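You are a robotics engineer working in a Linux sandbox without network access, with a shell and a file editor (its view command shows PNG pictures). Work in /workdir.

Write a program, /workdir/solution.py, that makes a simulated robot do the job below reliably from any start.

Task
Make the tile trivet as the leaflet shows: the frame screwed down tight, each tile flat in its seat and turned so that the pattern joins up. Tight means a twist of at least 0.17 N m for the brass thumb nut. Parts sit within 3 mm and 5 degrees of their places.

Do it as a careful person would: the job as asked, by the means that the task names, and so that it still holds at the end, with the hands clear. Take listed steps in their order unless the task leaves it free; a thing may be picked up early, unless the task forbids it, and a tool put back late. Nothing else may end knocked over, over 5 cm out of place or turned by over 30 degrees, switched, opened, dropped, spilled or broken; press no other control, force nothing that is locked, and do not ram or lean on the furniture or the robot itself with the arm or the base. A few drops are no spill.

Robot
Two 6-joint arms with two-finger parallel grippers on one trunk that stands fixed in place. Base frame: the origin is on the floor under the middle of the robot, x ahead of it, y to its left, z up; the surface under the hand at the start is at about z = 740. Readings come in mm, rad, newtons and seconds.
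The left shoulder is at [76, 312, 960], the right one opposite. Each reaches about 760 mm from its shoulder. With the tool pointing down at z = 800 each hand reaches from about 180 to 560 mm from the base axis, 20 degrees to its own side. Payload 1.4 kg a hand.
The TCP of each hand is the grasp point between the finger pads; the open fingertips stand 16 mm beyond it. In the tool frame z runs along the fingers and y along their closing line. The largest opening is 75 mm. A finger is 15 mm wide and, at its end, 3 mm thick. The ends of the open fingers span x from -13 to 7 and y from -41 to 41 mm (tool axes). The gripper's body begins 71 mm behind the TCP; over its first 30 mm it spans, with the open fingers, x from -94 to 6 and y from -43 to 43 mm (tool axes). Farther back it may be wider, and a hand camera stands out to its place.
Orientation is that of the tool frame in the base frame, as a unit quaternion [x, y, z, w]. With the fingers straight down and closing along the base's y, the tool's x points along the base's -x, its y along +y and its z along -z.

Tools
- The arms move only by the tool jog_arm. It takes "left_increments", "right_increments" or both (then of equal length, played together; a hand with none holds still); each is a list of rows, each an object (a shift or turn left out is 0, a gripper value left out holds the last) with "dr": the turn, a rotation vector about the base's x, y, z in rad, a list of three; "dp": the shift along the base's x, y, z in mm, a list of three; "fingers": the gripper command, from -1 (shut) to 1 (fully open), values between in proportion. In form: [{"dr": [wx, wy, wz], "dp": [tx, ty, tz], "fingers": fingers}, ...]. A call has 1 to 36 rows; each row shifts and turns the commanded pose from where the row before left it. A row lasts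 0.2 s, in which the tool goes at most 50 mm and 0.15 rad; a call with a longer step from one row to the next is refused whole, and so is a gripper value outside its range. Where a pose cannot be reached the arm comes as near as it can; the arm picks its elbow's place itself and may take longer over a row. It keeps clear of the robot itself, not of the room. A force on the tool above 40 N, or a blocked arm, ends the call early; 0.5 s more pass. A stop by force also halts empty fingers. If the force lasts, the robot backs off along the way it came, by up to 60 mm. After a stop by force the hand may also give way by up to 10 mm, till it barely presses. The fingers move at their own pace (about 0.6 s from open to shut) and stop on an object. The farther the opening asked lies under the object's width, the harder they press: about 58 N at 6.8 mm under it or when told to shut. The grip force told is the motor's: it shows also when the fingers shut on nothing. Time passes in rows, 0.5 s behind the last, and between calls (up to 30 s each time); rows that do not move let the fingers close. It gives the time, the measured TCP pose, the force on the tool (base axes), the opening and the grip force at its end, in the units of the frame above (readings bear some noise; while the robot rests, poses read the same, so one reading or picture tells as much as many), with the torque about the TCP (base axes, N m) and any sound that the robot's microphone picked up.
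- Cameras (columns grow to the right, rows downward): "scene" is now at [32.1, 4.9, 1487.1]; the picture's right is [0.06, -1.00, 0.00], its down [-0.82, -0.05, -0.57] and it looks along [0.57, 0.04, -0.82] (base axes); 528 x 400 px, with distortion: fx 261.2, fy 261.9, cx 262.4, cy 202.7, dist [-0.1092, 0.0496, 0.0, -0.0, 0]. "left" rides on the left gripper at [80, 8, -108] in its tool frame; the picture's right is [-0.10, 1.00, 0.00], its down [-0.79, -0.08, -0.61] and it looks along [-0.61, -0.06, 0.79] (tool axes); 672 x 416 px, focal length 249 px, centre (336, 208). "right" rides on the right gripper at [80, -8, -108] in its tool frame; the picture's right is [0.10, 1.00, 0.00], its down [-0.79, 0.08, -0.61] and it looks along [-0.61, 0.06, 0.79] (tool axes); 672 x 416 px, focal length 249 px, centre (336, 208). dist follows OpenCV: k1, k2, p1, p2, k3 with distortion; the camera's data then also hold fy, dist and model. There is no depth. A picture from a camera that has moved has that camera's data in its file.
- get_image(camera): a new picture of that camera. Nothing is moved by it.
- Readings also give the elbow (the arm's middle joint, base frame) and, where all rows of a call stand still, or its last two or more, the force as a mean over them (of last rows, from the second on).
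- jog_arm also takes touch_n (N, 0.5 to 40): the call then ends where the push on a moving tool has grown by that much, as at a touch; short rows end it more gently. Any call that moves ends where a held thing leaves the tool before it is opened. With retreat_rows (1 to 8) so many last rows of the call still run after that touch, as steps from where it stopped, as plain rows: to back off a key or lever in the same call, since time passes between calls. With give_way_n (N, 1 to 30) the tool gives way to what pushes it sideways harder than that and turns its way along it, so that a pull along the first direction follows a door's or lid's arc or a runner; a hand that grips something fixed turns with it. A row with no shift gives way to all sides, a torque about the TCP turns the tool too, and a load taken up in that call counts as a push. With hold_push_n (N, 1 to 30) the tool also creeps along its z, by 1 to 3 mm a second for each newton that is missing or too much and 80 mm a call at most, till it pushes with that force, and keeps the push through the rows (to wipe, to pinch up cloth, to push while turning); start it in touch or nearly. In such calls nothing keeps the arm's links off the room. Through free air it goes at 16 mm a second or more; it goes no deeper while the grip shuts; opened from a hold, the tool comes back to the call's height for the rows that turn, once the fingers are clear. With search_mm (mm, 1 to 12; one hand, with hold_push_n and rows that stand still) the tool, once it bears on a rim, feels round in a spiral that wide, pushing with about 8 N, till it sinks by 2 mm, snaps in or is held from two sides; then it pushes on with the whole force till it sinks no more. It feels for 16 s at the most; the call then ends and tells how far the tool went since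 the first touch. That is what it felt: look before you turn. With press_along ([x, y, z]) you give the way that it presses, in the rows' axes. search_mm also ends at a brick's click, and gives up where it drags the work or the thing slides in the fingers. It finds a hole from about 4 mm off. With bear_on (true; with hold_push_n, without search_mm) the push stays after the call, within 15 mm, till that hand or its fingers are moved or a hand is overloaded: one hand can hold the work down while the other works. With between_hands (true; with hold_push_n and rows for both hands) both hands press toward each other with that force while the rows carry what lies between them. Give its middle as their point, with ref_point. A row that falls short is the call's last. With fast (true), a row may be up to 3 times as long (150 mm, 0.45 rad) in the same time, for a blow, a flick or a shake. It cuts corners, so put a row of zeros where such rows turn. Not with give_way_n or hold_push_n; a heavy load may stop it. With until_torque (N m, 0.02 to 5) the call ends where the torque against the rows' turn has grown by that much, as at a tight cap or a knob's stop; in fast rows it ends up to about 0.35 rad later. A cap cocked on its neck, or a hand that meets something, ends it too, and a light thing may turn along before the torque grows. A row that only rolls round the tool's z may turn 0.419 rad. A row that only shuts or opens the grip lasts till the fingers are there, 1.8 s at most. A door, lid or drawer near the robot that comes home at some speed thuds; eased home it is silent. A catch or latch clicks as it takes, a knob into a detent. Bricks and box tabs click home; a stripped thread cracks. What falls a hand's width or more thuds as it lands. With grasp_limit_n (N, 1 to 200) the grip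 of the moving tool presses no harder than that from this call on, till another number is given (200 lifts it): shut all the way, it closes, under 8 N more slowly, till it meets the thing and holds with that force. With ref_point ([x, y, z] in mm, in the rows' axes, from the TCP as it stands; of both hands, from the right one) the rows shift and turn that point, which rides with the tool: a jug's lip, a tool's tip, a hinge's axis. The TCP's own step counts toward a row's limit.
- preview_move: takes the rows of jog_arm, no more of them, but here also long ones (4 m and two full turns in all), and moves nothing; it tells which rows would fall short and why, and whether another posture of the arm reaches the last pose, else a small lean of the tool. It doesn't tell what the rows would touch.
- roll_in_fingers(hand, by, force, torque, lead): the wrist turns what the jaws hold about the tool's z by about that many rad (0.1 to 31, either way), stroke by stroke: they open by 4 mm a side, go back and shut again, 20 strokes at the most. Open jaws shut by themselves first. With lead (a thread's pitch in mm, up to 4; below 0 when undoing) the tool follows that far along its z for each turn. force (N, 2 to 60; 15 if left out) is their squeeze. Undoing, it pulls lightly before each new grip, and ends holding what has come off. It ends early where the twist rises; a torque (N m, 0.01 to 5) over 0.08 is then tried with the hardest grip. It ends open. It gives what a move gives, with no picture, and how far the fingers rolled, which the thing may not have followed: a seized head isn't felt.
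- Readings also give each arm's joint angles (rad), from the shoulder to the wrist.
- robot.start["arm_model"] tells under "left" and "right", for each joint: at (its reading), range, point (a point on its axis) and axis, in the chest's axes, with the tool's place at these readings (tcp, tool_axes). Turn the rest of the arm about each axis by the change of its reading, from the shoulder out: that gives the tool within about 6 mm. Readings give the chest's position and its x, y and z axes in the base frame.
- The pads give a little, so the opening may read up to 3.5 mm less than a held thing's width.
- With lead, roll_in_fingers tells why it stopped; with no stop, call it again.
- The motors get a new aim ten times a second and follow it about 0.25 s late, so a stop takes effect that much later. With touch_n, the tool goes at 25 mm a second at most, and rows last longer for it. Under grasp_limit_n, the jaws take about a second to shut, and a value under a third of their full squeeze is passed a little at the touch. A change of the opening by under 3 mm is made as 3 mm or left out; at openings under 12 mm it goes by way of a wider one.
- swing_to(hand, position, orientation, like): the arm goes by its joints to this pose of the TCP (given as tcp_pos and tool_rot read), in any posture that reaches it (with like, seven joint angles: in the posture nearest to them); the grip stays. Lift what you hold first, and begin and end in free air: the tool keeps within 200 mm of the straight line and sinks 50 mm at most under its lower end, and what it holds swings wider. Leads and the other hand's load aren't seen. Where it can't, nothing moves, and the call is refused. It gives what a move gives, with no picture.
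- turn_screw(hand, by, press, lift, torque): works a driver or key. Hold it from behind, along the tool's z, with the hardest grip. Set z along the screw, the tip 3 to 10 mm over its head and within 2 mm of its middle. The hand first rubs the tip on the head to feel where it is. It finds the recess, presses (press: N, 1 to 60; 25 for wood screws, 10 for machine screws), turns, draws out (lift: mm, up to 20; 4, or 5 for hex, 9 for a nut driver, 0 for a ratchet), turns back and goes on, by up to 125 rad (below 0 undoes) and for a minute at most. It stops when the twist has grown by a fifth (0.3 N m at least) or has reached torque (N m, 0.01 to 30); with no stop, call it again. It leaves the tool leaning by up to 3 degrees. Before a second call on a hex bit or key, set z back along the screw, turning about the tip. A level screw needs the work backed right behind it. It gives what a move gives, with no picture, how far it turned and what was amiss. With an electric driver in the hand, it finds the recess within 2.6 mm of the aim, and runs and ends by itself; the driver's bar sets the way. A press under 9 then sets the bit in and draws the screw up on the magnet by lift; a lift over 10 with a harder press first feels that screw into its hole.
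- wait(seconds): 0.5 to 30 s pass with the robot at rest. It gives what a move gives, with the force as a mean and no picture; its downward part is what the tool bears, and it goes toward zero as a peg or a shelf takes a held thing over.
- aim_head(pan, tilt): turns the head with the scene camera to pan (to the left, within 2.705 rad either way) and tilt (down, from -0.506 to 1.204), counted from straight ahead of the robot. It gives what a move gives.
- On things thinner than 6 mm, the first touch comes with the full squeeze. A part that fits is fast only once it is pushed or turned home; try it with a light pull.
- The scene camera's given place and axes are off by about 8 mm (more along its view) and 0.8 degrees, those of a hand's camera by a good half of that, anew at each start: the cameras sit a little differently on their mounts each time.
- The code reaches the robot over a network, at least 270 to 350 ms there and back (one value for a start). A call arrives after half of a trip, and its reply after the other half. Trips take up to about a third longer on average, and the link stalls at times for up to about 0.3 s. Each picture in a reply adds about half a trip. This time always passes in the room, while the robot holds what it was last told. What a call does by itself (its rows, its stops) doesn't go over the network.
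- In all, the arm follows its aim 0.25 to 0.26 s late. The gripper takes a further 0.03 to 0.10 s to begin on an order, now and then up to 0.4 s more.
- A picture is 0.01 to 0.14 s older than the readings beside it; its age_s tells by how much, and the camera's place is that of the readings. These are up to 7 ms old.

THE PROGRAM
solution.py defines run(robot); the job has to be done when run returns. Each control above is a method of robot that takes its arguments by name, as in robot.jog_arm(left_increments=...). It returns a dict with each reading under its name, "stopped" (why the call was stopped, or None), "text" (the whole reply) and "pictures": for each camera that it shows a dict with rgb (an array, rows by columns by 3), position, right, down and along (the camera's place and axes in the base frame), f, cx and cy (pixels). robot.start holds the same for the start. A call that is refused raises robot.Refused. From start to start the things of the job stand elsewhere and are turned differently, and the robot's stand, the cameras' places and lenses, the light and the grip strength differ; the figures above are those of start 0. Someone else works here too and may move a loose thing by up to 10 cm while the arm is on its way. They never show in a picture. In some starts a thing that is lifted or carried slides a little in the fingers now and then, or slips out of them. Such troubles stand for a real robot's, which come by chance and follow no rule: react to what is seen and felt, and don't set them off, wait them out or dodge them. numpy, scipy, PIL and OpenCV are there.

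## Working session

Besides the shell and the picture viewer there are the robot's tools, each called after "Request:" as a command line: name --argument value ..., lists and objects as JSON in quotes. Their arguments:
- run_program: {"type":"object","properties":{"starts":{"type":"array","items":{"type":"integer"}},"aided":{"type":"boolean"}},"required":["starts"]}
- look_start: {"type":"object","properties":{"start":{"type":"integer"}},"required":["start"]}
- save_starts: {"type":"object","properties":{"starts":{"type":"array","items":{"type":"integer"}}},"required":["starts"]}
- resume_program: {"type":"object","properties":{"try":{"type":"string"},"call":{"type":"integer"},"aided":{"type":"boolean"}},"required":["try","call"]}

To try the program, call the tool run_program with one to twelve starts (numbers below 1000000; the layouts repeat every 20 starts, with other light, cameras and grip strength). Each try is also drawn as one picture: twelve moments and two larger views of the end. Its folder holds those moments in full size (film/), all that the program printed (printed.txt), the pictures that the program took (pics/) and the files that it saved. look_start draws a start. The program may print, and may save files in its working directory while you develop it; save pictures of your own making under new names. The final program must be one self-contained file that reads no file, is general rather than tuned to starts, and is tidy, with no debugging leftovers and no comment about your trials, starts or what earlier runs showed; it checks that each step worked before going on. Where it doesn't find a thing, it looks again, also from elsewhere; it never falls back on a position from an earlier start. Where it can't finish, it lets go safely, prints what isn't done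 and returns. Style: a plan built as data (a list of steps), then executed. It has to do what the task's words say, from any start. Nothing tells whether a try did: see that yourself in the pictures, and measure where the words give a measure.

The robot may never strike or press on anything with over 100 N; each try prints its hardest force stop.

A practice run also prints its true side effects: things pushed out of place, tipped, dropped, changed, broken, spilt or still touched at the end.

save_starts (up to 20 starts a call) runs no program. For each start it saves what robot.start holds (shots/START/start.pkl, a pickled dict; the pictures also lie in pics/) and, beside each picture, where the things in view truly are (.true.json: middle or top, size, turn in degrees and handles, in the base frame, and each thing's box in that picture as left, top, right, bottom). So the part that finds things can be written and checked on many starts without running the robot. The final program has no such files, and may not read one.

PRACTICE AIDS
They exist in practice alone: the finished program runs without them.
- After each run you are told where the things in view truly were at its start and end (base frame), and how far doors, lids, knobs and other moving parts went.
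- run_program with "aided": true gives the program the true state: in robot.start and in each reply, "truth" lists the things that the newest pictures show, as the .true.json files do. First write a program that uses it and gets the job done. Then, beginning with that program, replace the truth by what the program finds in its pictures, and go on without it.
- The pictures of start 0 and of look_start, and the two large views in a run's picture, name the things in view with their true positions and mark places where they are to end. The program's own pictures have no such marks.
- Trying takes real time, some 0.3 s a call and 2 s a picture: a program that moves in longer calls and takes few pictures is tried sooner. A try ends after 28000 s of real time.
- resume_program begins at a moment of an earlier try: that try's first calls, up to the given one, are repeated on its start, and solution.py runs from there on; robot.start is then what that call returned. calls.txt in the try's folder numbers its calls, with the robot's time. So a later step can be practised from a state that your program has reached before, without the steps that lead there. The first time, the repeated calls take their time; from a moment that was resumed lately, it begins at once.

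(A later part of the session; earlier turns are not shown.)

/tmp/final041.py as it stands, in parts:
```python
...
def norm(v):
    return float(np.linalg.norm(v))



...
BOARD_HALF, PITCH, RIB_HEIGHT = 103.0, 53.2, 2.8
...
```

Request:
run_program --starts '[123,137,139,127,131,122,125,129,133,134,136,121]'

```text
start 123: the program ran to its end; ended at 3199 s after 1569 calls; force stops 0; side effects: none; picture: runs/041_start123/film.png
truly, at the start (base frame, mm): light frame rail middle [533.0, -243.0, 760.0], turned 0.0 degrees; light frame rail middle [533.0, -355.0, 760.0], turned 0.0 degrees; dark frame rail middle [533.0, -299.0, 760.0], turned 0.0 degrees; dark frame rail middle [533.0, -411.0, 760.0], turned 0.0 degrees; middle tile middle [467.0, 99.0, 754.0], turned -53.0 degrees; edge tile middle [458.0, 203.0, 754.0], turned 71.0 degrees; edge tile middle [532.0, 329.0, 754.0], turned 86.0 degrees; edge tile middle [569.0, 116.0, 754.0], turned -142.0 degrees; edge tile middle [673.0, 197.0, 754.0], turned 84.0 degrees; corner tile middle [431.0, 365.0, 754.0], turned -169.0 degrees; corner tile middle [355.0, 260.0, 746.0], turned 83.0 degrees; corner tile middle [683.0, 118.0, 754.0], turned -123.0 degrees; corner tile middle [701.0, 271.0, 754.0], turned -24.0 degrees; brass thumb nut middle [495.0, -566.0, 748.0], turned -101.0 degrees; brass thumb nut middle [402.0, -499.0, 749.0], turned -13.0 degrees; brass thumb nut middle [701.0, -434.0, 756.0], turned -43.0 degrees
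truly, at the end (base frame, mm): light frame rail middle [625.0, -76.0, 763.0], turned 90.0 degrees; light frame rail middle [442.0, -73.0, 763.0], turned 89.0 degrees; dark frame rail middle [534.0, 16.0, 763.0], turned -1.0 degrees; dark frame rail middle [533.0, -165.0, 763.0], turned -1.0 degrees; middle tile middle [533.0, -74.0, 764.0], turned -91.0 degrees; edge tile middle [587.0, -75.0, 764.0], turned -90.0 degrees; edge tile middle [534.0, -21.0, 764.0], turned 0.0 degrees; edge tile middle [533.0, -128.0, 764.0], turned 180.0 degrees; edge tile middle [480.0, -73.0, 764.0], turned 90.0 degrees; corner tile middle [587.0, -129.0, 764.0], turned -91.0 degrees; corner tile middle [589.0, -21.0, 764.0], turned -1.0 degrees; corner tile middle [479.0, -21.0, 764.0], turned 90.0 degrees; corner tile middle [479.0, -127.0, 764.0], turned 179.0 degrees; brass thumb nut middle [624.0, -166.0, 777.0], turned -97.0 degrees; brass thumb nut middle [443.0, 17.0, 777.0], turned 23.0 degrees; brass thumb nut middle [442.0, -165.0, 777.0], turned 28.0 degrees
Could not put on the near right nut: the thumb nut does not go in.
Could not lay the far right tile: the right arm was stopped in row 5 (right hand): the held thing left the tool; the commanded pose is now the measured one.
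Could not lay the near right tile: the left arm was stopped in row 6 (left hand): the held thing left the tool; the commanded pose is now the measured one.
The trivet is made.

start 137: the program ran to its end; ended at 2927 s after 1426 calls; force stops 0; side effects: none; picture: runs/041_start137/film.png
truly, at the start (base frame, mm): light frame rail middle [533.0, -93.0, 760.0], turned 0.0 degrees; light frame rail middle [533.0, -205.0, 760.0], turned 0.0 degrees; dark frame rail middle [533.0, -149.0, 760.0], turned 0.0 degrees; dark frame rail middle [533.0, -261.0, 760.0], turned 0.0 degrees; middle tile middle [430.0, 235.0, 754.0], turned 9.0 degrees; edge tile middle [453.0, 463.0, 754.0], turned 67.0 degrees; edge tile middle [317.0, 332.0, 746.0], turned -118.0 degrees; edge tile middle [515.0, 232.0, 754.0], turned 73.0 degrees; edge tile middle [699.0, 341.0, 754.0], turned 131.0 degrees; corner tile middle [442.0, 317.0, 754.0], turned -57.0 degrees; corner tile middle [530.0, 356.0, 754.0], turned -121.0 degrees; corner tile middle [680.0, 19.0, 754.0], turned 98.0 degrees; corner tile middle [621.0, 460.0, 754.0], turned -122.0 degrees; brass thumb nut middle [267.0, -337.0, 748.0], turned -172.0 degrees; brass thumb nut middle [367.0, -249.0, 748.0], turned -50.0 degrees; brass thumb nut middle [536.0, -380.0, 749.0], turned 179.0 degrees
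truly, at the end (base frame, mm): light frame rail middle [624.0, 74.0, 763.0], turned -90.0 degrees; light frame rail middle [441.0, 75.0, 763.0], turned 90.0 degrees; dark frame rail middle [532.0, -16.0, 763.0], turned -1.0 degrees; dark frame rail middle [533.0, 166.0, 763.0], turned 180.0 degrees; middle tile middle [533.0, 76.0, 764.0], turned 0.0 degrees; edge tile middle [532.0, 22.0, 764.0], turned 180.0 degrees; edge tile middle [586.0, 75.0, 764.0], turned -90.0 degrees; edge tile middle [533.0, 129.0, 764.0], turned 0.0 degrees; edge tile middle [478.0, 76.0, 764.0], turned 89.0 degrees; corner tile middle [587.0, 129.0, 764.0], turned -1.0 degrees; corner tile middle [587.0, 21.0, 764.0], turned -90.0 degrees; corner tile middle [479.0, 129.0, 764.0], turned 90.0 degrees; corner tile middle [478.0, 21.0, 764.0], turned 180.0 degrees; brass thumb nut middle [623.0, -17.0, 777.0], turned -104.0 degrees; brass thumb nut middle [625.0, 165.0, 777.0], turned -41.0 degrees; brass thumb nut middle [441.0, -15.0, 777.0], turned -106.0 degrees
Could not put on the far right nut: the thumb nut is not where it was.
The trivet is made.

start 139: the program ran to its end; ended at 2869 s after 1378 calls; force stops 0; side effects: none; picture: runs/041_start139/film.png
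truly, at the start (base frame, mm): light frame rail middle [533.0, -143.0, 760.0], turned 0.0 degrees; light frame rail middle [533.0, -255.0, 760.0], turned 0.0 degrees; dark frame rail middle [533.0, -199.0, 760.0], turned 0.0 degrees; dark frame rail middle [533.0, -311.0, 760.0], turned 0.0 degrees; middle tile middle [448.0, 208.0, 754.0], turned -86.0 degrees; edge tile middle [435.0, 451.0, 754.0], turned -44.0 degrees; edge tile middle [527.0, 476.0, 753.0], turned -153.0 degrees; edge tile middle [530.0, 208.0, 754.0], turned -178.0 degrees; edge tile middle [701.0, 267.0, 754.0], turned -74.0 degrees; corner tile middle [348.0, 308.0, 746.0], turned 139.0 degrees; corner tile middle [530.0, 380.0, 754.0], turned -87.0 degrees; corner tile middle [687.0, 131.0, 754.0], turned -171.0 degrees; corner tile middle [644.0, 433.0, 754.0], turned 121.0 degrees; brass thumb nut middle [327.0, -478.0, 748.0], turned -105.0 degrees; brass thumb nut middle [479.0, -413.0, 756.0], turned -157.0 degrees; brass thumb nut middle [575.0, -430.0, 749.0], turned 180.0 degrees
truly, at the end (base frame, mm): light frame rail middle [624.0, 25.0, 763.0], turned -91.0 degrees; light frame rail middle [441.0, 26.0, 763.0], turned 90.0 degrees; dark frame rail middle [532.0, -65.0, 763.0], turned 0.0 degrees; dark frame rail middle [533.0, 117.0, 763.0], turned 0.0 degrees; middle tile middle [532.0, 26.0, 764.0], turned -90.0 degrees; edge tile middle [586.0, 26.0, 764.0], turned -90.0 degrees; edge tile middle [479.0, 26.0, 764.0], turned 90.0 degrees; edge tile middle [533.0, 80.0, 764.0], turned 0.0 degrees; edge tile middle [532.0, -27.0, 764.0], turned 180.0 degrees; corner tile middle [585.0, -28.0, 764.0], turned -90.0 degrees; corner tile middle [587.0, 78.0, 764.0], turned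 0.0 degrees; corner tile middle [478.0, -27.0, 764.0], turned 179.0 degrees; corner tile middle [479.0, 80.0, 764.0], turned 89.0 degrees; brass thumb nut middle [442.0, 117.0, 777.0], turned -32.0 degrees; brass thumb nut middle [624.0, 116.0, 777.0], turned -105.0 degrees; brass thumb nut middle [441.0, -65.0, 777.0], turned -60.0 degrees
Could not put on the far right nut: the thumb nut is not where it was.
The trivet is made.

start 127: the program ran to its end; ended at 3024 s after 1484 calls; force stops 0; side effects: none; picture: runs/041_start127/film.png
truly, at the start (base frame, mm): light frame rail middle [533.0, -243.0, 760.0], turned 0.0 degrees; light frame rail middle [533.0, -355.0, 760.0], turned 0.0 degrees; dark frame rail middle [533.0, -299.0, 760.0], turned 0.0 degrees; dark frame rail middle [533.0, -411.0, 760.0], turned 0.0 degrees; middle tile middle [439.0, 128.0, 754.0], turned -114.0 degrees; edge tile middle [320.0, 252.0, 746.0], turned 97.0 degrees; edge tile middle [527.0, 220.0, 754.0], turned -179.0 degrees; edge tile middle [582.0, 111.0, 754.0], turned 56.0 degrees; edge tile middle [695.0, 178.0, 754.0], turned -35.0 degrees; corner tile middle [469.0, 364.0, 754.0], turned -82.0 degrees; corner tile middle [444.0, 221.0, 754.0], turned -79.0 degrees; corner tile middle [702.0, 36.0, 754.0], turned -71.0 degrees; corner tile middle [708.0, 278.0, 754.0], turned -121.0 degrees; brass thumb nut middle [349.0, -340.0, 748.0], turned 8.0 degrees; brass thumb nut middle [289.0, -382.0, 748.0], turned 109.0 degrees; brass thumb nut middle [595.0, -461.0, 756.0], turned -37.0 degrees
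truly, at the end (base frame, mm): light frame rail middle [441.0, -74.0, 763.0], turned 90.0 degrees; light frame rail middle [625.0, -75.0, 763.0], turned 90.0 degrees; dark frame rail middle [534.0, 16.0, 763.0], turned -1.0 degrees; dark frame rail middle [533.0, -166.0, 763.0], turned -1.0 degrees; middle tile middle [533.0, -75.0, 764.0], turned 180.0 degrees; edge tile middle [586.0, -75.0, 764.0], turned -90.0 degrees; edge tile middle [533.0, -129.0, 764.0], turned 180.0 degrees; edge tile middle [533.0, -21.0, 764.0], turned 0.0 degrees; edge tile middle [479.0, -74.0, 764.0], turned 90.0 degrees; corner tile middle [586.0, -129.0, 764.0], turned -90.0 degrees; corner tile middle [587.0, -22.0, 764.0], turned 0.0 degrees; corner tile middle [479.0, -20.0, 764.0], turned 89.0 degrees; corner tile middle [479.0, -128.0, 764.0], turned 180.0 degrees; brass thumb nut middle [624.0, -167.0, 777.0], turned 6.0 degrees; brass thumb nut middle [443.0, 16.0, 777.0], turned -165.0 degrees; brass thumb nut middle [625.0, 15.0, 777.0], turned -33.0 degrees
Could not lay the middle tile: the right arm was stopped in row 12 (right hand): the held thing left the tool; the commanded pose is now the measured one.
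Could not lay the middle tile: the right arm was stopped in row 6 (right hand): the held thing left the tool; the commanded pose is now the measured one.
Could not lay the far tile: the right arm was stopped in row 7 (right hand): the held thing left the tool; the commanded pose is now the measured one.
The trivet is made.

start 131: the program ran to its end; ended at 2651 s after 1274 calls; force stops 0; side effects: none; picture: runs/041_start131/film.png
truly, at the start (base frame, mm): light frame rail middle [533.0, -193.0, 760.0], turned 0.0 degrees; light frame rail middle [533.0, -305.0, 760.0], turned 0.0 degrees; dark frame rail middle [533.0, -249.0, 760.0], turned 0.0 degrees; dark frame rail middle [533.0, -361.0, 760.0], turned 0.0 degrees; middle tile middle [431.0, 136.0, 754.0], turned 153.0 degrees; edge tile middle [457.0, 394.0, 754.0], turned 170.0 degrees; edge tile middle [530.0, 244.0, 754.0], turned -93.0 degrees; edge tile middle [540.0, 129.0, 754.0], turned 80.0 degrees; edge tile middle [677.0, 252.0, 754.0], turned 145.0 degrees; corner tile middle [317.0, 335.0, 746.0], turned 71.0 degrees; corner tile middle [404.0, 238.0, 752.0], turned -10.0 degrees; corner tile middle [612.0, 158.0, 754.0], turned -94.0 degrees; corner tile middle [607.0, 377.0, 754.0], turned 81.0 degrees; brass thumb nut middle [443.0, -518.0, 748.0], turned 163.0 degrees; brass thumb nut middle [395.0, -400.0, 751.0], turned -82.0 degrees; brass thumb nut middle [535.0, -484.0, 751.0], turned 81.0 degrees
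truly, at the end (base frame, mm): light frame rail middle [441.0, -24.0, 763.0], turned 90.0 degrees; light frame rail middle [624.0, -25.0, 763.0], turned 90.0 degrees; dark frame rail middle [532.0, -116.0, 763.0], turned -1.0 degrees; dark frame rail middle [533.0, 66.0, 763.0], turned 0.0 degrees; middle tile middle [532.0, -25.0, 764.0], turned 90.0 degrees; edge tile middle [532.0, -78.0, 764.0], turned 179.0 degrees; edge tile middle [586.0, -26.0, 764.0], turned -90.0 degrees; edge tile middle [533.0, 29.0, 764.0], turned -1.0 degrees; edge tile middle [478.0, -24.0, 764.0], turned 90.0 degrees; corner tile middle [585.0, -79.0, 764.0], turned -91.0 degrees; corner tile middle [586.0, 29.0, 764.0], turned 0.0 degrees; corner tile middle [478.0, -77.0, 764.0], turned 180.0 degrees; corner tile middle [479.0, 29.0, 764.0], turned 90.0 degrees; brass thumb nut middle [623.0, -117.0, 777.0], turned 169.0 degrees; brass thumb nut middle [442.0, 67.0, 777.0], turned 52.0 degrees; brass thumb nut middle [441.0, -115.0, 777.0], turned -167.0 degrees
The trivet is made.

start 122: the program ran to its end; ended at 2663 s after 1295 calls; force stops 0; side effects: none; picture: runs/041_start122/film.png
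truly, at the start (base frame, mm): light frame rail middle [533.0, -143.0, 760.0], turned 0.0 degrees; light frame rail middle [533.0, -255.0, 760.0], turned 0.0 degrees; dark frame rail middle [533.0, -199.0, 760.0], turned 0.0 degrees; dark frame rail middle [533.0, -311.0, 760.0], turned 0.0 degrees; middle tile middle [448.0, 208.0, 754.0], turned -86.0 degrees; edge tile middle [494.0, 425.0, 754.0], turned 169.0 degrees; edge tile middle [476.0, 351.0, 754.0], turned 13.0 degrees; edge tile middle [530.0, 208.0, 754.0], turned -178.0 degrees; edge tile middle [612.0, 294.0, 754.0], turned -88.0 degrees; corner tile middle [365.0, 322.0, 746.0], turned -2.0 degrees; corner tile middle [408.0, 470.0, 753.0], turned -14.0 degrees; corner tile middle [690.0, 299.0, 754.0], turned 110.0 degrees; corner tile middle [624.0, 423.0, 754.0], turned -42.0 degrees; brass thumb nut middle [349.0, -371.0, 748.0], turned -11.0 degrees; brass thumb nut middle [399.0, -279.0, 748.0], turned 24.0 degrees; brass thumb nut middle [597.0, -380.0, 756.0], turned 22.0 degrees
truly, at the end (base frame, mm): light frame rail middle [625.0, 25.0, 763.0], turned -90.0 degrees; light frame rail middle [442.0, 26.0, 763.0], turned 90.0 degrees; dark frame rail middle [532.0, -66.0, 763.0], turned 0.0 degrees; dark frame rail middle [533.0, 116.0, 763.0], turned 0.0 degrees; middle tile middle [533.0, 25.0, 764.0], turned -90.0 degrees; edge tile middle [534.0, 78.0, 764.0], turned 0.0 degrees; edge tile middle [479.0, 26.0, 764.0], turned 90.0 degrees; edge tile middle [534.0, -28.0, 764.0], turned 180.0 degrees; edge tile middle [586.0, 25.0, 764.0], turned -90.0 degrees; corner tile middle [588.0, 79.0, 764.0], turned -1.0 degrees; corner tile middle [478.0, -28.0, 764.0], turned 180.0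 degrees; corner tile middle [480.0, 79.0, 764.0], turned 90.0 degrees; corner tile middle [587.0, -29.0, 764.0], turned -90.0 degrees; brass thumb nut middle [443.0, 116.0, 777.0], turned 38.0 degrees; brass thumb nut middle [625.0, 115.0, 777.0], turned 59.0 degrees; brass thumb nut middle [624.0, -67.0, 777.0], turned 7.0 degrees
The trivet is made.

start 125: the program ran to its end; ended at 3118 s after 1546 calls; force stops 0; side effects: none; picture: runs/041_start125/film.png
truly, at the start (base frame, mm): light frame rail middle [533.0, -243.0, 760.0], turned 0.0 degrees; light frame rail middle [533.0, -355.0, 760.0], turned 0.0 degrees; dark frame rail middle [533.0, -299.0, 760.0], turned 0.0 degrees; dark frame rail middle [533.0, -411.0, 760.0], turned 0.0 degrees; middle tile middle [448.0, 108.0, 754.0], turned -86.0 degrees; edge tile middle [406.0, 330.0, 753.0], turned 158.0 degrees; edge tile middle [530.0, 194.0, 754.0], turned -93.0 degrees; edge tile middle [530.0, 108.0, 754.0], turned -178.0 degrees; edge tile middle [692.0, 19.0, 754.0], turned -163.0 degrees; corner tile middle [503.0, 353.0, 754.0], turned -18.0 degrees; corner tile middle [450.0, 199.0, 754.0], turned -169.0 degrees; corner tile middle [612.0, 169.0, 754.0], turned 5.0 degrees; corner tile middle [711.0, 262.0, 754.0], turned 76.0 degrees; brass thumb nut middle [400.0, -458.0, 748.0], turned 143.0 degrees; brass thumb nut middle [446.0, -561.0, 748.0], turned 15.0 degrees; brass thumb nut middle [685.0, -419.0, 756.0], turned -59.0 degrees
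truly, at the end (base frame, mm): light frame rail middle [442.0, -74.0, 763.0], turned 90.0 degrees; light frame rail middle [626.0, -76.0, 763.0], turned 90.0 degrees; dark frame rail middle [534.0, 17.0, 763.0], turned 0.0 degrees; dark frame rail middle [533.0, -166.0, 763.0], turned -1.0 degrees; middle tile middle [533.0, -76.0, 764.0], turned -90.0 degrees; edge tile middle [586.0, -76.0, 764.0], turned -90.0 degrees; edge tile middle [534.0, -129.0, 764.0], turned 180.0 degrees; edge tile middle [481.0, -75.0, 764.0], turned 90.0 degrees; edge tile middle [534.0, -22.0, 764.0], turned 0.0 degrees; corner tile middle [588.0, -129.0, 764.0], turned -90.0 degrees; corner tile middle [480.0, -20.0, 764.0], turned 89.0 degrees; corner tile middle [588.0, -21.0, 764.0], turned -1.0 degrees; corner tile middle [479.0, -128.0, 764.0], turned 180.0 degrees; brass thumb nut middle [442.0, -166.0, 777.0], turned 160.0 degrees; brass thumb nut middle [624.0, -167.0, 777.0], turned 19.0 degrees; brass thumb nut middle [443.0, 16.0, 777.0], turned -14.0 degrees
The trivet is made.

start 129: the program ran to its end; ended at 3091 s after 1517 calls; force stops 0; side effects: none; picture: runs/041_start129/film.png
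truly, at the start (base frame, mm): light frame rail middle [533.0, -243.0, 760.0], turned 0.0 degrees; light frame rail middle [533.0, -355.0, 760.0], turned 0.0 degrees; dark frame rail middle [533.0, -299.0, 760.0], turned 0.0 degrees; dark frame rail middle [533.0, -411.0, 760.0], turned 0.0 degrees; middle tile middle [448.0, 108.0, 754.0], turned -86.0 degrees; edge tile middle [499.0, 380.0, 752.0], turned -23.0 degrees; edge tile middle [444.0, 271.0, 754.0], turned -80.0 degrees; edge tile middle [522.0, 137.0, 754.0], turned -64.0 degrees; edge tile middle [698.0, 14.0, 754.0], turned 152.0 degrees; corner tile middle [335.0, 245.0, 746.0], turned -39.0 degrees; corner tile middle [525.0, 264.0, 754.0], turned 117.0 degrees; corner tile middle [686.0, 137.0, 754.0], turned -79.0 degrees; corner tile middle [670.0, 356.0, 754.0], turned -99.0 degrees; brass thumb nut middle [339.0, -570.0, 748.0], turned 86.0 degrees; brass thumb nut middle [334.0, -424.0, 748.0], turned -38.0 degrees; brass thumb nut middle [668.0, -371.0, 756.0], turned -77.0 degrees
truly, at the end (base frame, mm): light frame rail middle [626.0, -74.0, 763.0], turned 90.0 degrees; light frame rail middle [442.0, -74.0, 763.0], turned 90.0 degrees; dark frame rail middle [533.0, 17.0, 763.0], turned 0.0 degrees; dark frame rail middle [533.0, -165.0, 763.0], turned 0.0 degrees; middle tile middle [533.0, -75.0, 764.0], turned -90.0 degrees; edge tile middle [479.0, -74.0, 764.0], turned 90.0 degrees; edge tile middle [534.0, -128.0, 764.0], turned 180.0 degrees; edge tile middle [587.0, -74.0, 764.0], turned -90.0 degrees; edge tile middle [534.0, -22.0, 764.0], turned 0.0 degrees; corner tile middle [587.0, -22.0, 764.0], turned 0.0 degrees; corner tile middle [589.0, -127.0, 764.0], turned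 -90.0 degrees; corner tile middle [479.0, -128.0, 764.0], turned -180.0 degrees; corner tile middle [479.0, -20.0, 764.0], turned 90.0 degrees; brass thumb nut middle [625.0, 16.0, 777.0], turned 124.0 degrees; brass thumb nut middle [625.0, -166.0, 777.0], turned -17.0 degrees; brass thumb nut middle [443.0, 17.0, 777.0], turned -62.0 degrees
Could not put on the near left nut: the right arm was stopped in row 6 (right hand): the held thing left the tool; the commanded pose is now the measured one.
The trivet is made.

start 133: the program ran to its end; ended at 2949 s after 1433 calls; force stops 0; side effects: none; picture: runs/041_start133/film.png
truly, at the start (base frame, mm): light frame rail middle [533.0, -93.0, 760.0], turned 0.0 degrees; light frame rail middle [533.0, -205.0, 760.0], turned 0.0 degrees; dark frame rail middle [533.0, -149.0, 760.0], turned 0.0 degrees; dark frame rail middle [533.0, -261.0, 760.0], turned 0.0 degrees; middle tile middle [448.0, 258.0, 754.0], turned -86.0 degrees; edge tile middle [423.0, 489.0, 754.0], turned -73.0 degrees; edge tile middle [257.0, 377.0, 746.0], turned -72.0 degrees; edge tile middle [530.0, 303.0, 754.0], turned -151.0 degrees; edge tile middle [650.0, 223.0, 754.0], turned -67.0 degrees; corner tile middle [454.0, 380.0, 754.0], turned -87.0 degrees; corner tile middle [530.0, 430.0, 754.0], turned -87.0 degrees; corner tile middle [694.0, 353.0, 754.0], turned 71.0 degrees; corner tile middle [631.0, 501.0, 754.0], turned 143.0 degrees; brass thumb nut middle [399.0, -197.0, 748.0], turned -73.0 degrees; brass thumb nut middle [374.0, -391.0, 748.0], turned 173.0 degrees; brass thumb nut middle [662.0, -317.0, 756.0], turned 134.0 degrees
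truly, at the end (base frame, mm): light frame rail middle [624.0, 76.0, 763.0], turned -91.0 degrees; light frame rail middle [441.0, 77.0, 763.0], turned 89.0 degrees; dark frame rail middle [531.0, -14.0, 763.0], turned 0.0 degrees; dark frame rail middle [533.0, 168.0, 763.0], turned 180.0 degrees; middle tile middle [533.0, 77.0, 764.0], turned -91.0 degrees; edge tile middle [585.0, 77.0, 764.0], turned -90.0 degrees; edge tile middle [479.0, 78.0, 764.0], turned 89.0 degrees; edge tile middle [533.0, 129.0, 764.0], turned -1.0 degrees; edge tile middle [532.0, 24.0, 764.0], turned 179.0 degrees; corner tile middle [587.0, 130.0, 764.0], turned 0.0 degrees; corner tile middle [586.0, 23.0, 764.0], turned -90.0 degrees; corner tile middle [477.0, 23.0, 764.0], turned 180.0 degrees; corner tile middle [479.0, 131.0, 764.0], turned 90.0 degrees; brass thumb nut middle [441.0, -14.0, 777.0], turned -75.0 degrees; brass thumb nut middle [624.0, 167.0, 777.0], turned -138.0 degrees; brass thumb nut middle [623.0, -15.0, 777.0], turned 121.0 degrees
The trivet is made.

start 134: the program ran to its end; ended at 2867 s after 1357 calls; force stops 0; side effects: none; picture: runs/041_start134/film.png
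truly, at the start (base frame, mm): light frame rail middle [533.0, -243.0, 760.0], turned 0.0 degrees; light frame rail middle [533.0, -355.0, 760.0], turned 0.0 degrees; dark frame rail middle [533.0, -299.0, 760.0], turned 0.0 degrees; dark frame rail middle [533.0, -411.0, 760.0], turned 0.0 degrees; middle tile middle [448.0, 108.0, 754.0], turned -86.0 degrees; edge tile middle [468.0, 242.0, 754.0], turned -63.0 degrees; edge tile middle [317.0, 193.0, 746.0], turned 146.0 degrees; edge tile middle [530.0, 108.0, 754.0], turned -178.0 degrees; edge tile middle [624.0, 216.0, 754.0], turned -68.0 degrees; corner tile middle [493.0, 367.0, 754.0], turned 6.0 degrees; corner tile middle [394.0, 354.0, 751.0], turned 114.0 degrees; corner tile middle [670.0, 99.0, 754.0], turned -153.0 degrees; corner tile middle [640.0, 335.0, 754.0], turned -94.0 degrees; brass thumb nut middle [297.0, -489.0, 748.0], turned 31.0 degrees; brass thumb nut middle [384.0, -559.0, 748.0], turned 58.0 degrees; brass thumb nut middle [672.0, -350.0, 756.0], turned -60.0 degrees
truly, at the end (base frame, mm): light frame rail middle [441.0, -73.0, 763.0], turned 90.0 degrees; light frame rail middle [625.0, -74.0, 763.0], turned 89.0 degrees; dark frame rail middle [533.0, 17.0, 763.0], turned -1.0 degrees; dark frame rail middle [532.0, -165.0, 763.0], turned -1.0 degrees; middle tile middle [532.0, -74.0, 764.0], turned -90.0 degrees; edge tile middle [586.0, -75.0, 764.0], turned -90.0 degrees; edge tile middle [533.0, -20.0, 764.0], turned 0.0 degrees; edge tile middle [532.0, -127.0, 764.0], turned 180.0 degrees; edge tile middle [478.0, -73.0, 764.0], turned 89.0 degrees; corner tile middle [588.0, -22.0, 764.0], turned 0.0 degrees; corner tile middle [479.0, -20.0, 764.0], turned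 90.0 degrees; corner tile middle [586.0, -128.0, 764.0], turned -90.0 degrees; corner tile middle [478.0, -127.0, 764.0], turned 180.0 degrees; brass thumb nut middle [443.0, 18.0, 777.0], turned 106.0 degrees; brass thumb nut middle [623.0, -166.0, 777.0], turned 80.0 degrees; brass thumb nut middle [625.0, 16.0, 777.0], turned -70.0 degrees
The trivet is made.

start 136: the program ran to its end; ended at 2624 s after 1297 calls; force stops 0; side effects: none; picture: runs/041_start136/film.png
truly, at the start (base frame, mm): light frame rail middle [533.0, -93.0, 760.0], turned 0.0 degrees; light frame rail middle [533.0, -205.0, 760.0], turned 0.0 degrees; dark frame rail middle [533.0, -149.0, 760.0], turned 0.0 degrees; dark frame rail middle [533.0, -261.0, 760.0], turned 0.0 degrees; middle tile middle [432.0, 236.0, 754.0], turned -17.0 degrees; edge tile middle [425.0, 496.0, 754.0], turned 142.0 degrees; edge tile middle [451.0, 411.0, 754.0], turned -96.0 degrees; edge tile middle [538.0, 287.0, 754.0], turned 83.0 degrees; edge tile middle [648.0, 279.0, 754.0], turned -15.0 degrees; corner tile middle [329.0, 362.0, 746.0], turned -112.0 degrees; corner tile middle [504.0, 490.0, 754.0], turned 80.0 degrees; corner tile middle [698.0, 103.0, 754.0], turned -119.0 degrees; corner tile middle [623.0, 500.0, 754.0], turned 51.0 degrees; brass thumb nut middle [505.0, -412.0, 748.0], turned 93.0 degrees; brass thumb nut middle [332.0, -240.0, 748.0], turned 104.0 degrees; brass thumb nut middle [612.0, -329.0, 756.0], turned 179.0 degrees
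truly, at the end (base frame, mm): light frame rail middle [625.0, 76.0, 763.0], turned -90.0 degrees; light frame rail middle [442.0, 77.0, 763.0], turned 90.0 degrees; dark frame rail middle [533.0, -14.0, 763.0], turned -1.0 degrees; dark frame rail middle [534.0, 168.0, 763.0], turned 180.0 degrees; middle tile middle [533.0, 76.0, 764.0], turned 0.0 degrees; edge tile middle [533.0, 23.0, 764.0], turned 179.0 degrees; edge tile middle [586.0, 76.0, 764.0], turned -90.0 degrees; edge tile middle [534.0, 130.0, 764.0], turned 0.0 degrees; edge tile middle [479.0, 77.0, 764.0], turned 89.0 degrees; corner tile middle [587.0, 22.0, 764.0], turned -91.0 degrees; corner tile middle [589.0, 129.0, 764.0], turned 0.0 degrees; corner tile middle [479.0, 23.0, 764.0], turned 179.0 degrees; corner tile middle [480.0, 131.0, 764.0], turned 90.0 degrees; brass thumb nut middle [443.0, 168.0, 777.0], turned 133.0 degrees; brass thumb nut middle [625.0, 166.0, 777.0], turned 109.0 degrees; brass thumb nut middle [624.0, -16.0, 777.0], turned 170.0 degrees
Could not lay the near right tile: the corner tile has been moved.
The trivet is made.

start 121: the program ran to its end; ended at 2858 s after 1388 calls; force stops 0; side effects: none; picture: runs/041_start121/film.png
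truly, at the start (base frame, mm): light frame rail middle [533.0, -243.0, 760.0], turned 0.0 degrees; light frame rail middle [533.0, -355.0, 760.0], turned 0.0 degrees; dark frame rail middle [533.0, -299.0, 760.0], turned 0.0 degrees; dark frame rail middle [533.0, -411.0, 760.0], turned 0.0 degrees; middle tile middle [448.0, 108.0, 754.0], turned -86.0 degrees; edge tile middle [410.0, 270.0, 753.0], turned 130.0 degrees; edge tile middle [454.0, 375.0, 753.0], turned 87.0 degrees; edge tile middle [530.0, 108.0, 754.0], turned -178.0 degrees; edge tile middle [688.0, -36.0, 754.0], turned -99.0 degrees; corner tile middle [424.0, 194.0, 754.0], turned -97.0 degrees; corner tile middle [528.0, 258.0, 754.0], turned 178.0 degrees; corner tile middle [651.0, 220.0, 754.0], turned -139.0 degrees; corner tile middle [589.0, 375.0, 753.0], turned 57.0 degrees; brass thumb nut middle [509.0, -515.0, 756.0], turned -99.0 degrees; brass thumb nut middle [279.0, -510.0, 748.0], turned 109.0 degrees; brass thumb nut middle [670.0, -429.0, 756.0], turned -122.0 degrees
truly, at the end (base frame, mm): light frame rail middle [624.0, -75.0, 763.0], turned 89.0 degrees; light frame rail middle [441.0, -72.0, 763.0], turned 89.0 degrees; dark frame rail middle [533.0, 17.0, 763.0], turned -1.0 degrees; dark frame rail middle [532.0, -165.0, 763.0], turned -1.0 degrees; middle tile middle [532.0, -74.0, 764.0], turned -91.0 degrees; edge tile middle [478.0, -73.0, 764.0], turned 89.0 degrees; edge tile middle [533.0, -20.0, 764.0], turned -1.0 degrees; edge tile middle [533.0, -127.0, 764.0], turned 179.0 degrees; edge tile middle [585.0, -75.0, 764.0], turned -91.0 degrees; corner tile middle [586.0, -129.0, 764.0], turned -91.0 degrees; corner tile middle [479.0, -19.0, 764.0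], turned 89.0 degrees; corner tile middle [477.0, -126.0, 764.0], turned 179.0 degrees; corner tile middle [587.0, -21.0, 764.0], turned -1.0 degrees; brass thumb nut middle [441.0, -164.0, 777.0], turned -77.0 degrees; brass thumb nut middle [623.0, -166.0, 777.0], turned 165.0 degrees; brass thumb nut middle [625.0, 16.0, 777.0], turned -118.0 degrees
The trivet is made.
```

```bash
cd /workdir; cmp solution.py /tmp/final041.py && cmp solution.py runs/041_start121/solution.py && echo "solution.py is the version that was run"; cat ends.py; python3 ends.py 041; cat > dev041.py <<'EOF'
import numpy as np
# end positions as reported: light, light, dark, dark, then tiles (x, y, turn)
R={123:"625 -76 442 -73 534 16 533 -165|533 -74 -91,587 -75 -90,534 -21 0,533 -128 180,480 -73 90,587 -129 -91,589 -21 -1,479 -21 90,479 -127 179",
137:"624 74 441 75 532 -16 533 166|533 76 0,532 22 180,586 75 -90,533 129 0,478 76 89,587 129 -1,587 21 -90,479 129 90,478 21 180",
139:"624 25 441 26 532 -65 533 117|532 26 -90,586 26 -90,479 26 90,533 80 0,532 -27 180,585 -28 -90,587 78 0,478 -27 179,479 80 89",
127:"441 -74 625 -75 534 16 533 -166|533 -75 180,586 -75 -90,533 -129 180,533 -21 0,479 -74 90,586 -129 -90,587 -22 0,479 -20 89,479 -128 180",
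131:"441 -24 624 -25 532 -116 533 66|532 -25 90,532 -78 179,586 -26 -90,533 29 -1,478 -24 90,585 -79 -91,586 29 0,478 -77 180,479 29 90",
122:"625 25 442 26 532 -66 533 116|533 25 -90,534 78 0,479 26 90,534 -28 180,586 25 -90,588 79 -1,478 -28 180,480 79 90,587 -29 -90",
125:"442 -74 626 -76 534 17 533 -166|533 -76 -90,586 -76 -90,534 -129 180,481 -75 90,534 -22 0,588 -129 -90,480 -20 89,588 -21 -1,479 -128 180",
129:"626 -74 442 -74 533 17 533 -165|533 -75 -90,479 -74 90,534 -128 180,587 -74 -90,534 -22 0,587 -22 0,589 -127 -90,479 -128 -180,479 -20 90",
133:"624 76 441 77 531 -14 533 168|533 77 -91,585 77 -90,479 78 89,533 129 -1,532 24 179,587 130 0,586 23 -90,477 23 180,479 131 90",
134:"441 -73 625 -74 533 17 532 -165|532 -74 -90,586 -75 -90,533 -20 0,532 -127 180,478 -73 89,588 -22 0,479 -20 90,586 -128 -90,478 -127 180",
136:"625 76 442 77 533 -14 534 168|533 76 0,533 23 179,586 76 -90,534 130 0,479 77 89,587 22 -91,589 129 0,479 23 179,480 131 90",
121:"624 -75 441 -72 533 17 532 -165|532 -74 -91,478 -73 89,533 -20 -1,533 -127 179,585 -75 -91,586 -129 -91,479 -19 89,477 -126 179,587 -21 -1"}
exec([l for l in open('src/d_models.py') if 'PITCH' in l and '=' in l][0]); want={(1,0):-90,(0,1):0,(0,-1):180,(-1,0):90,(1,1):0,(1,-1):-90,(-1,1):90,(-1,-1):180}
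for s,t in R.items():
    a,b=t.split('|'); c=np.array(a.split(),float).reshape(4,2).mean(0); T=np.array([x.split() for x in b.split(',')],float)
    cell=np.rint((T[:,:2]-c)/PITCH).astype(int); off=np.linalg.norm(T[:,:2]-c-cell*PITCH,axis=1)
    turn=[abs((y-want.get(tuple(k),round(y/90)*90)+180)%360-180) for k,y in zip(cell,T[:,2])]
    print(s,'cells',len({tuple(k) for k in cell}),'worst mm %.1f'%off.max(),'worst deg',max(turn))
EOF
python3 dev041.py
```

```text
solution.py is the version that was run
import sys,glob,cv2,numpy as np
ims=[]
for d in sorted(glob.glob('runs/%s_*'%sys.argv[1])):
    f=sorted((f for f in glob.glob(d+'/pics/*.png') if 'scene' not in f),key=lambda f:int(f.split('/')[-1].split('_')[0]))[-1]
    im=cv2.imread(f)[::-1,::-1][130:,150:520].copy()
    cv2.putText(im,d.split('start')[-1],(4,20),0,.7,(0,0,255),2); ims.append(im)
while len(ims)%4: ims.append(ims[0]*0)
cv2.imwrite('v/o.png',np.vstack([np.hstack(ims[i:i+4]) for i in range(0,len(ims),4)]))
123 cells 9 worst mm 2.3 worst deg 1.0
137 cells 9 worst mm 1.8 worst deg 1.0
139 cells 9 worst mm 1.6 worst deg 1.0
127 cells 9 worst mm 1.9 worst deg 1.0
131 cells 9 worst mm 1.6 worst deg 1.0
122 cells 9 worst mm 1.9 worst deg 1.0
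125 cells 9 worst mm 1.6 worst deg 1.0
129 cells 9 worst mm 2.3 worst deg 0.0
133 cells 9 worst mm 2.1 worst deg 1.0
134 cells 9 worst mm 2.5 worst deg 1.0
136 cells 9 worst mm 2.5 worst deg 1.0
121 cells 9 worst mm 2.5 worst deg 1.0
```

View /workdir/v/o.png

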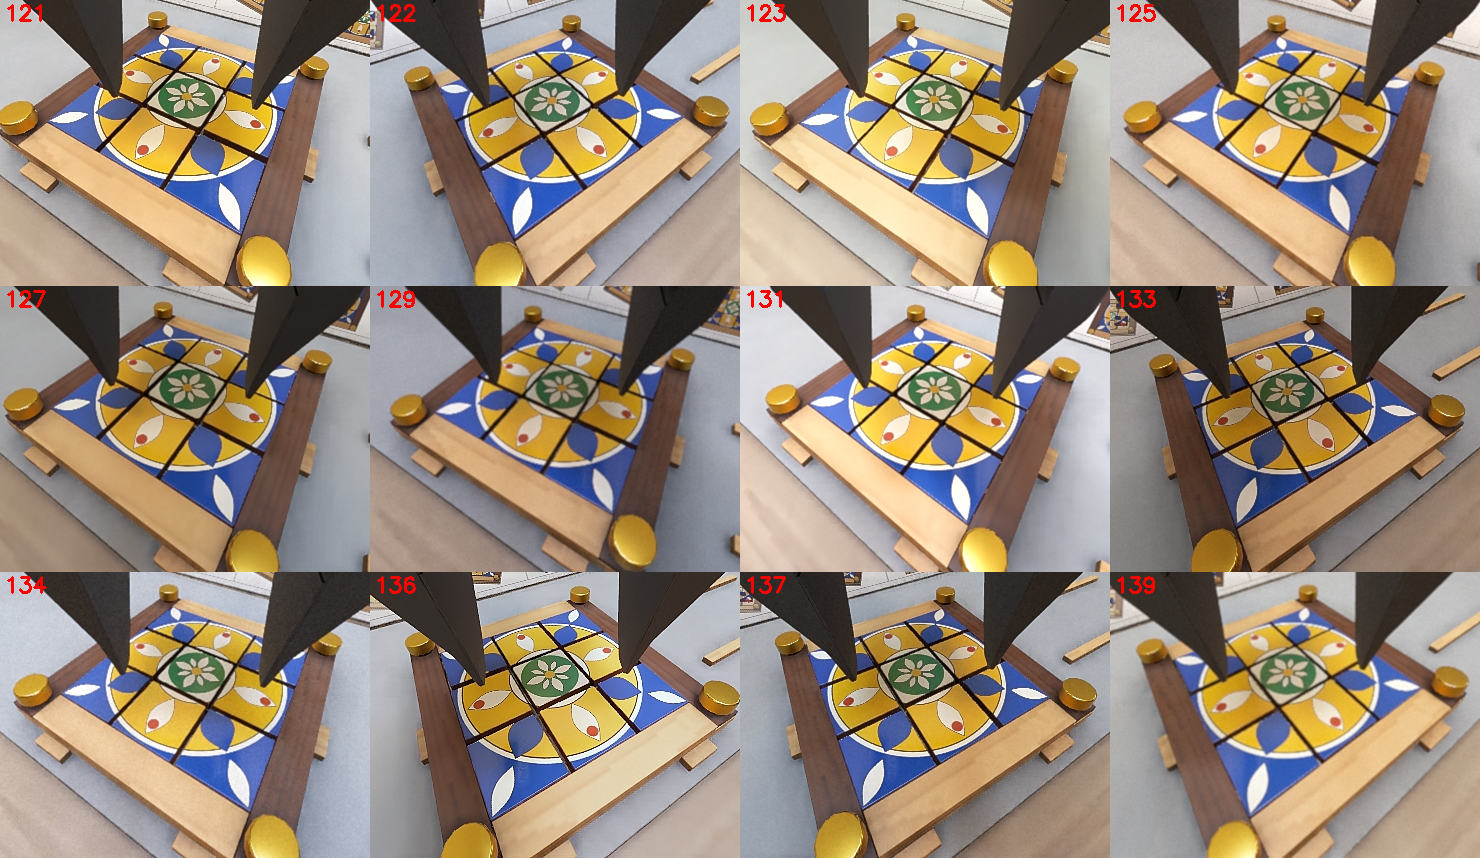

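```bash
cd /workdir; cmp solution.py /tmp/final041.py && echo identical; python3 -m py_compile solution.py && echo compiles; wc -l solution.py; grep -nE "open\(|np\.load|imread|imwrite|pickle|truth|\.save\(" solution.py || echo "no file access, no truth"
```

```text
identical
compiles
2436 solution.py
no file access, no truth
```

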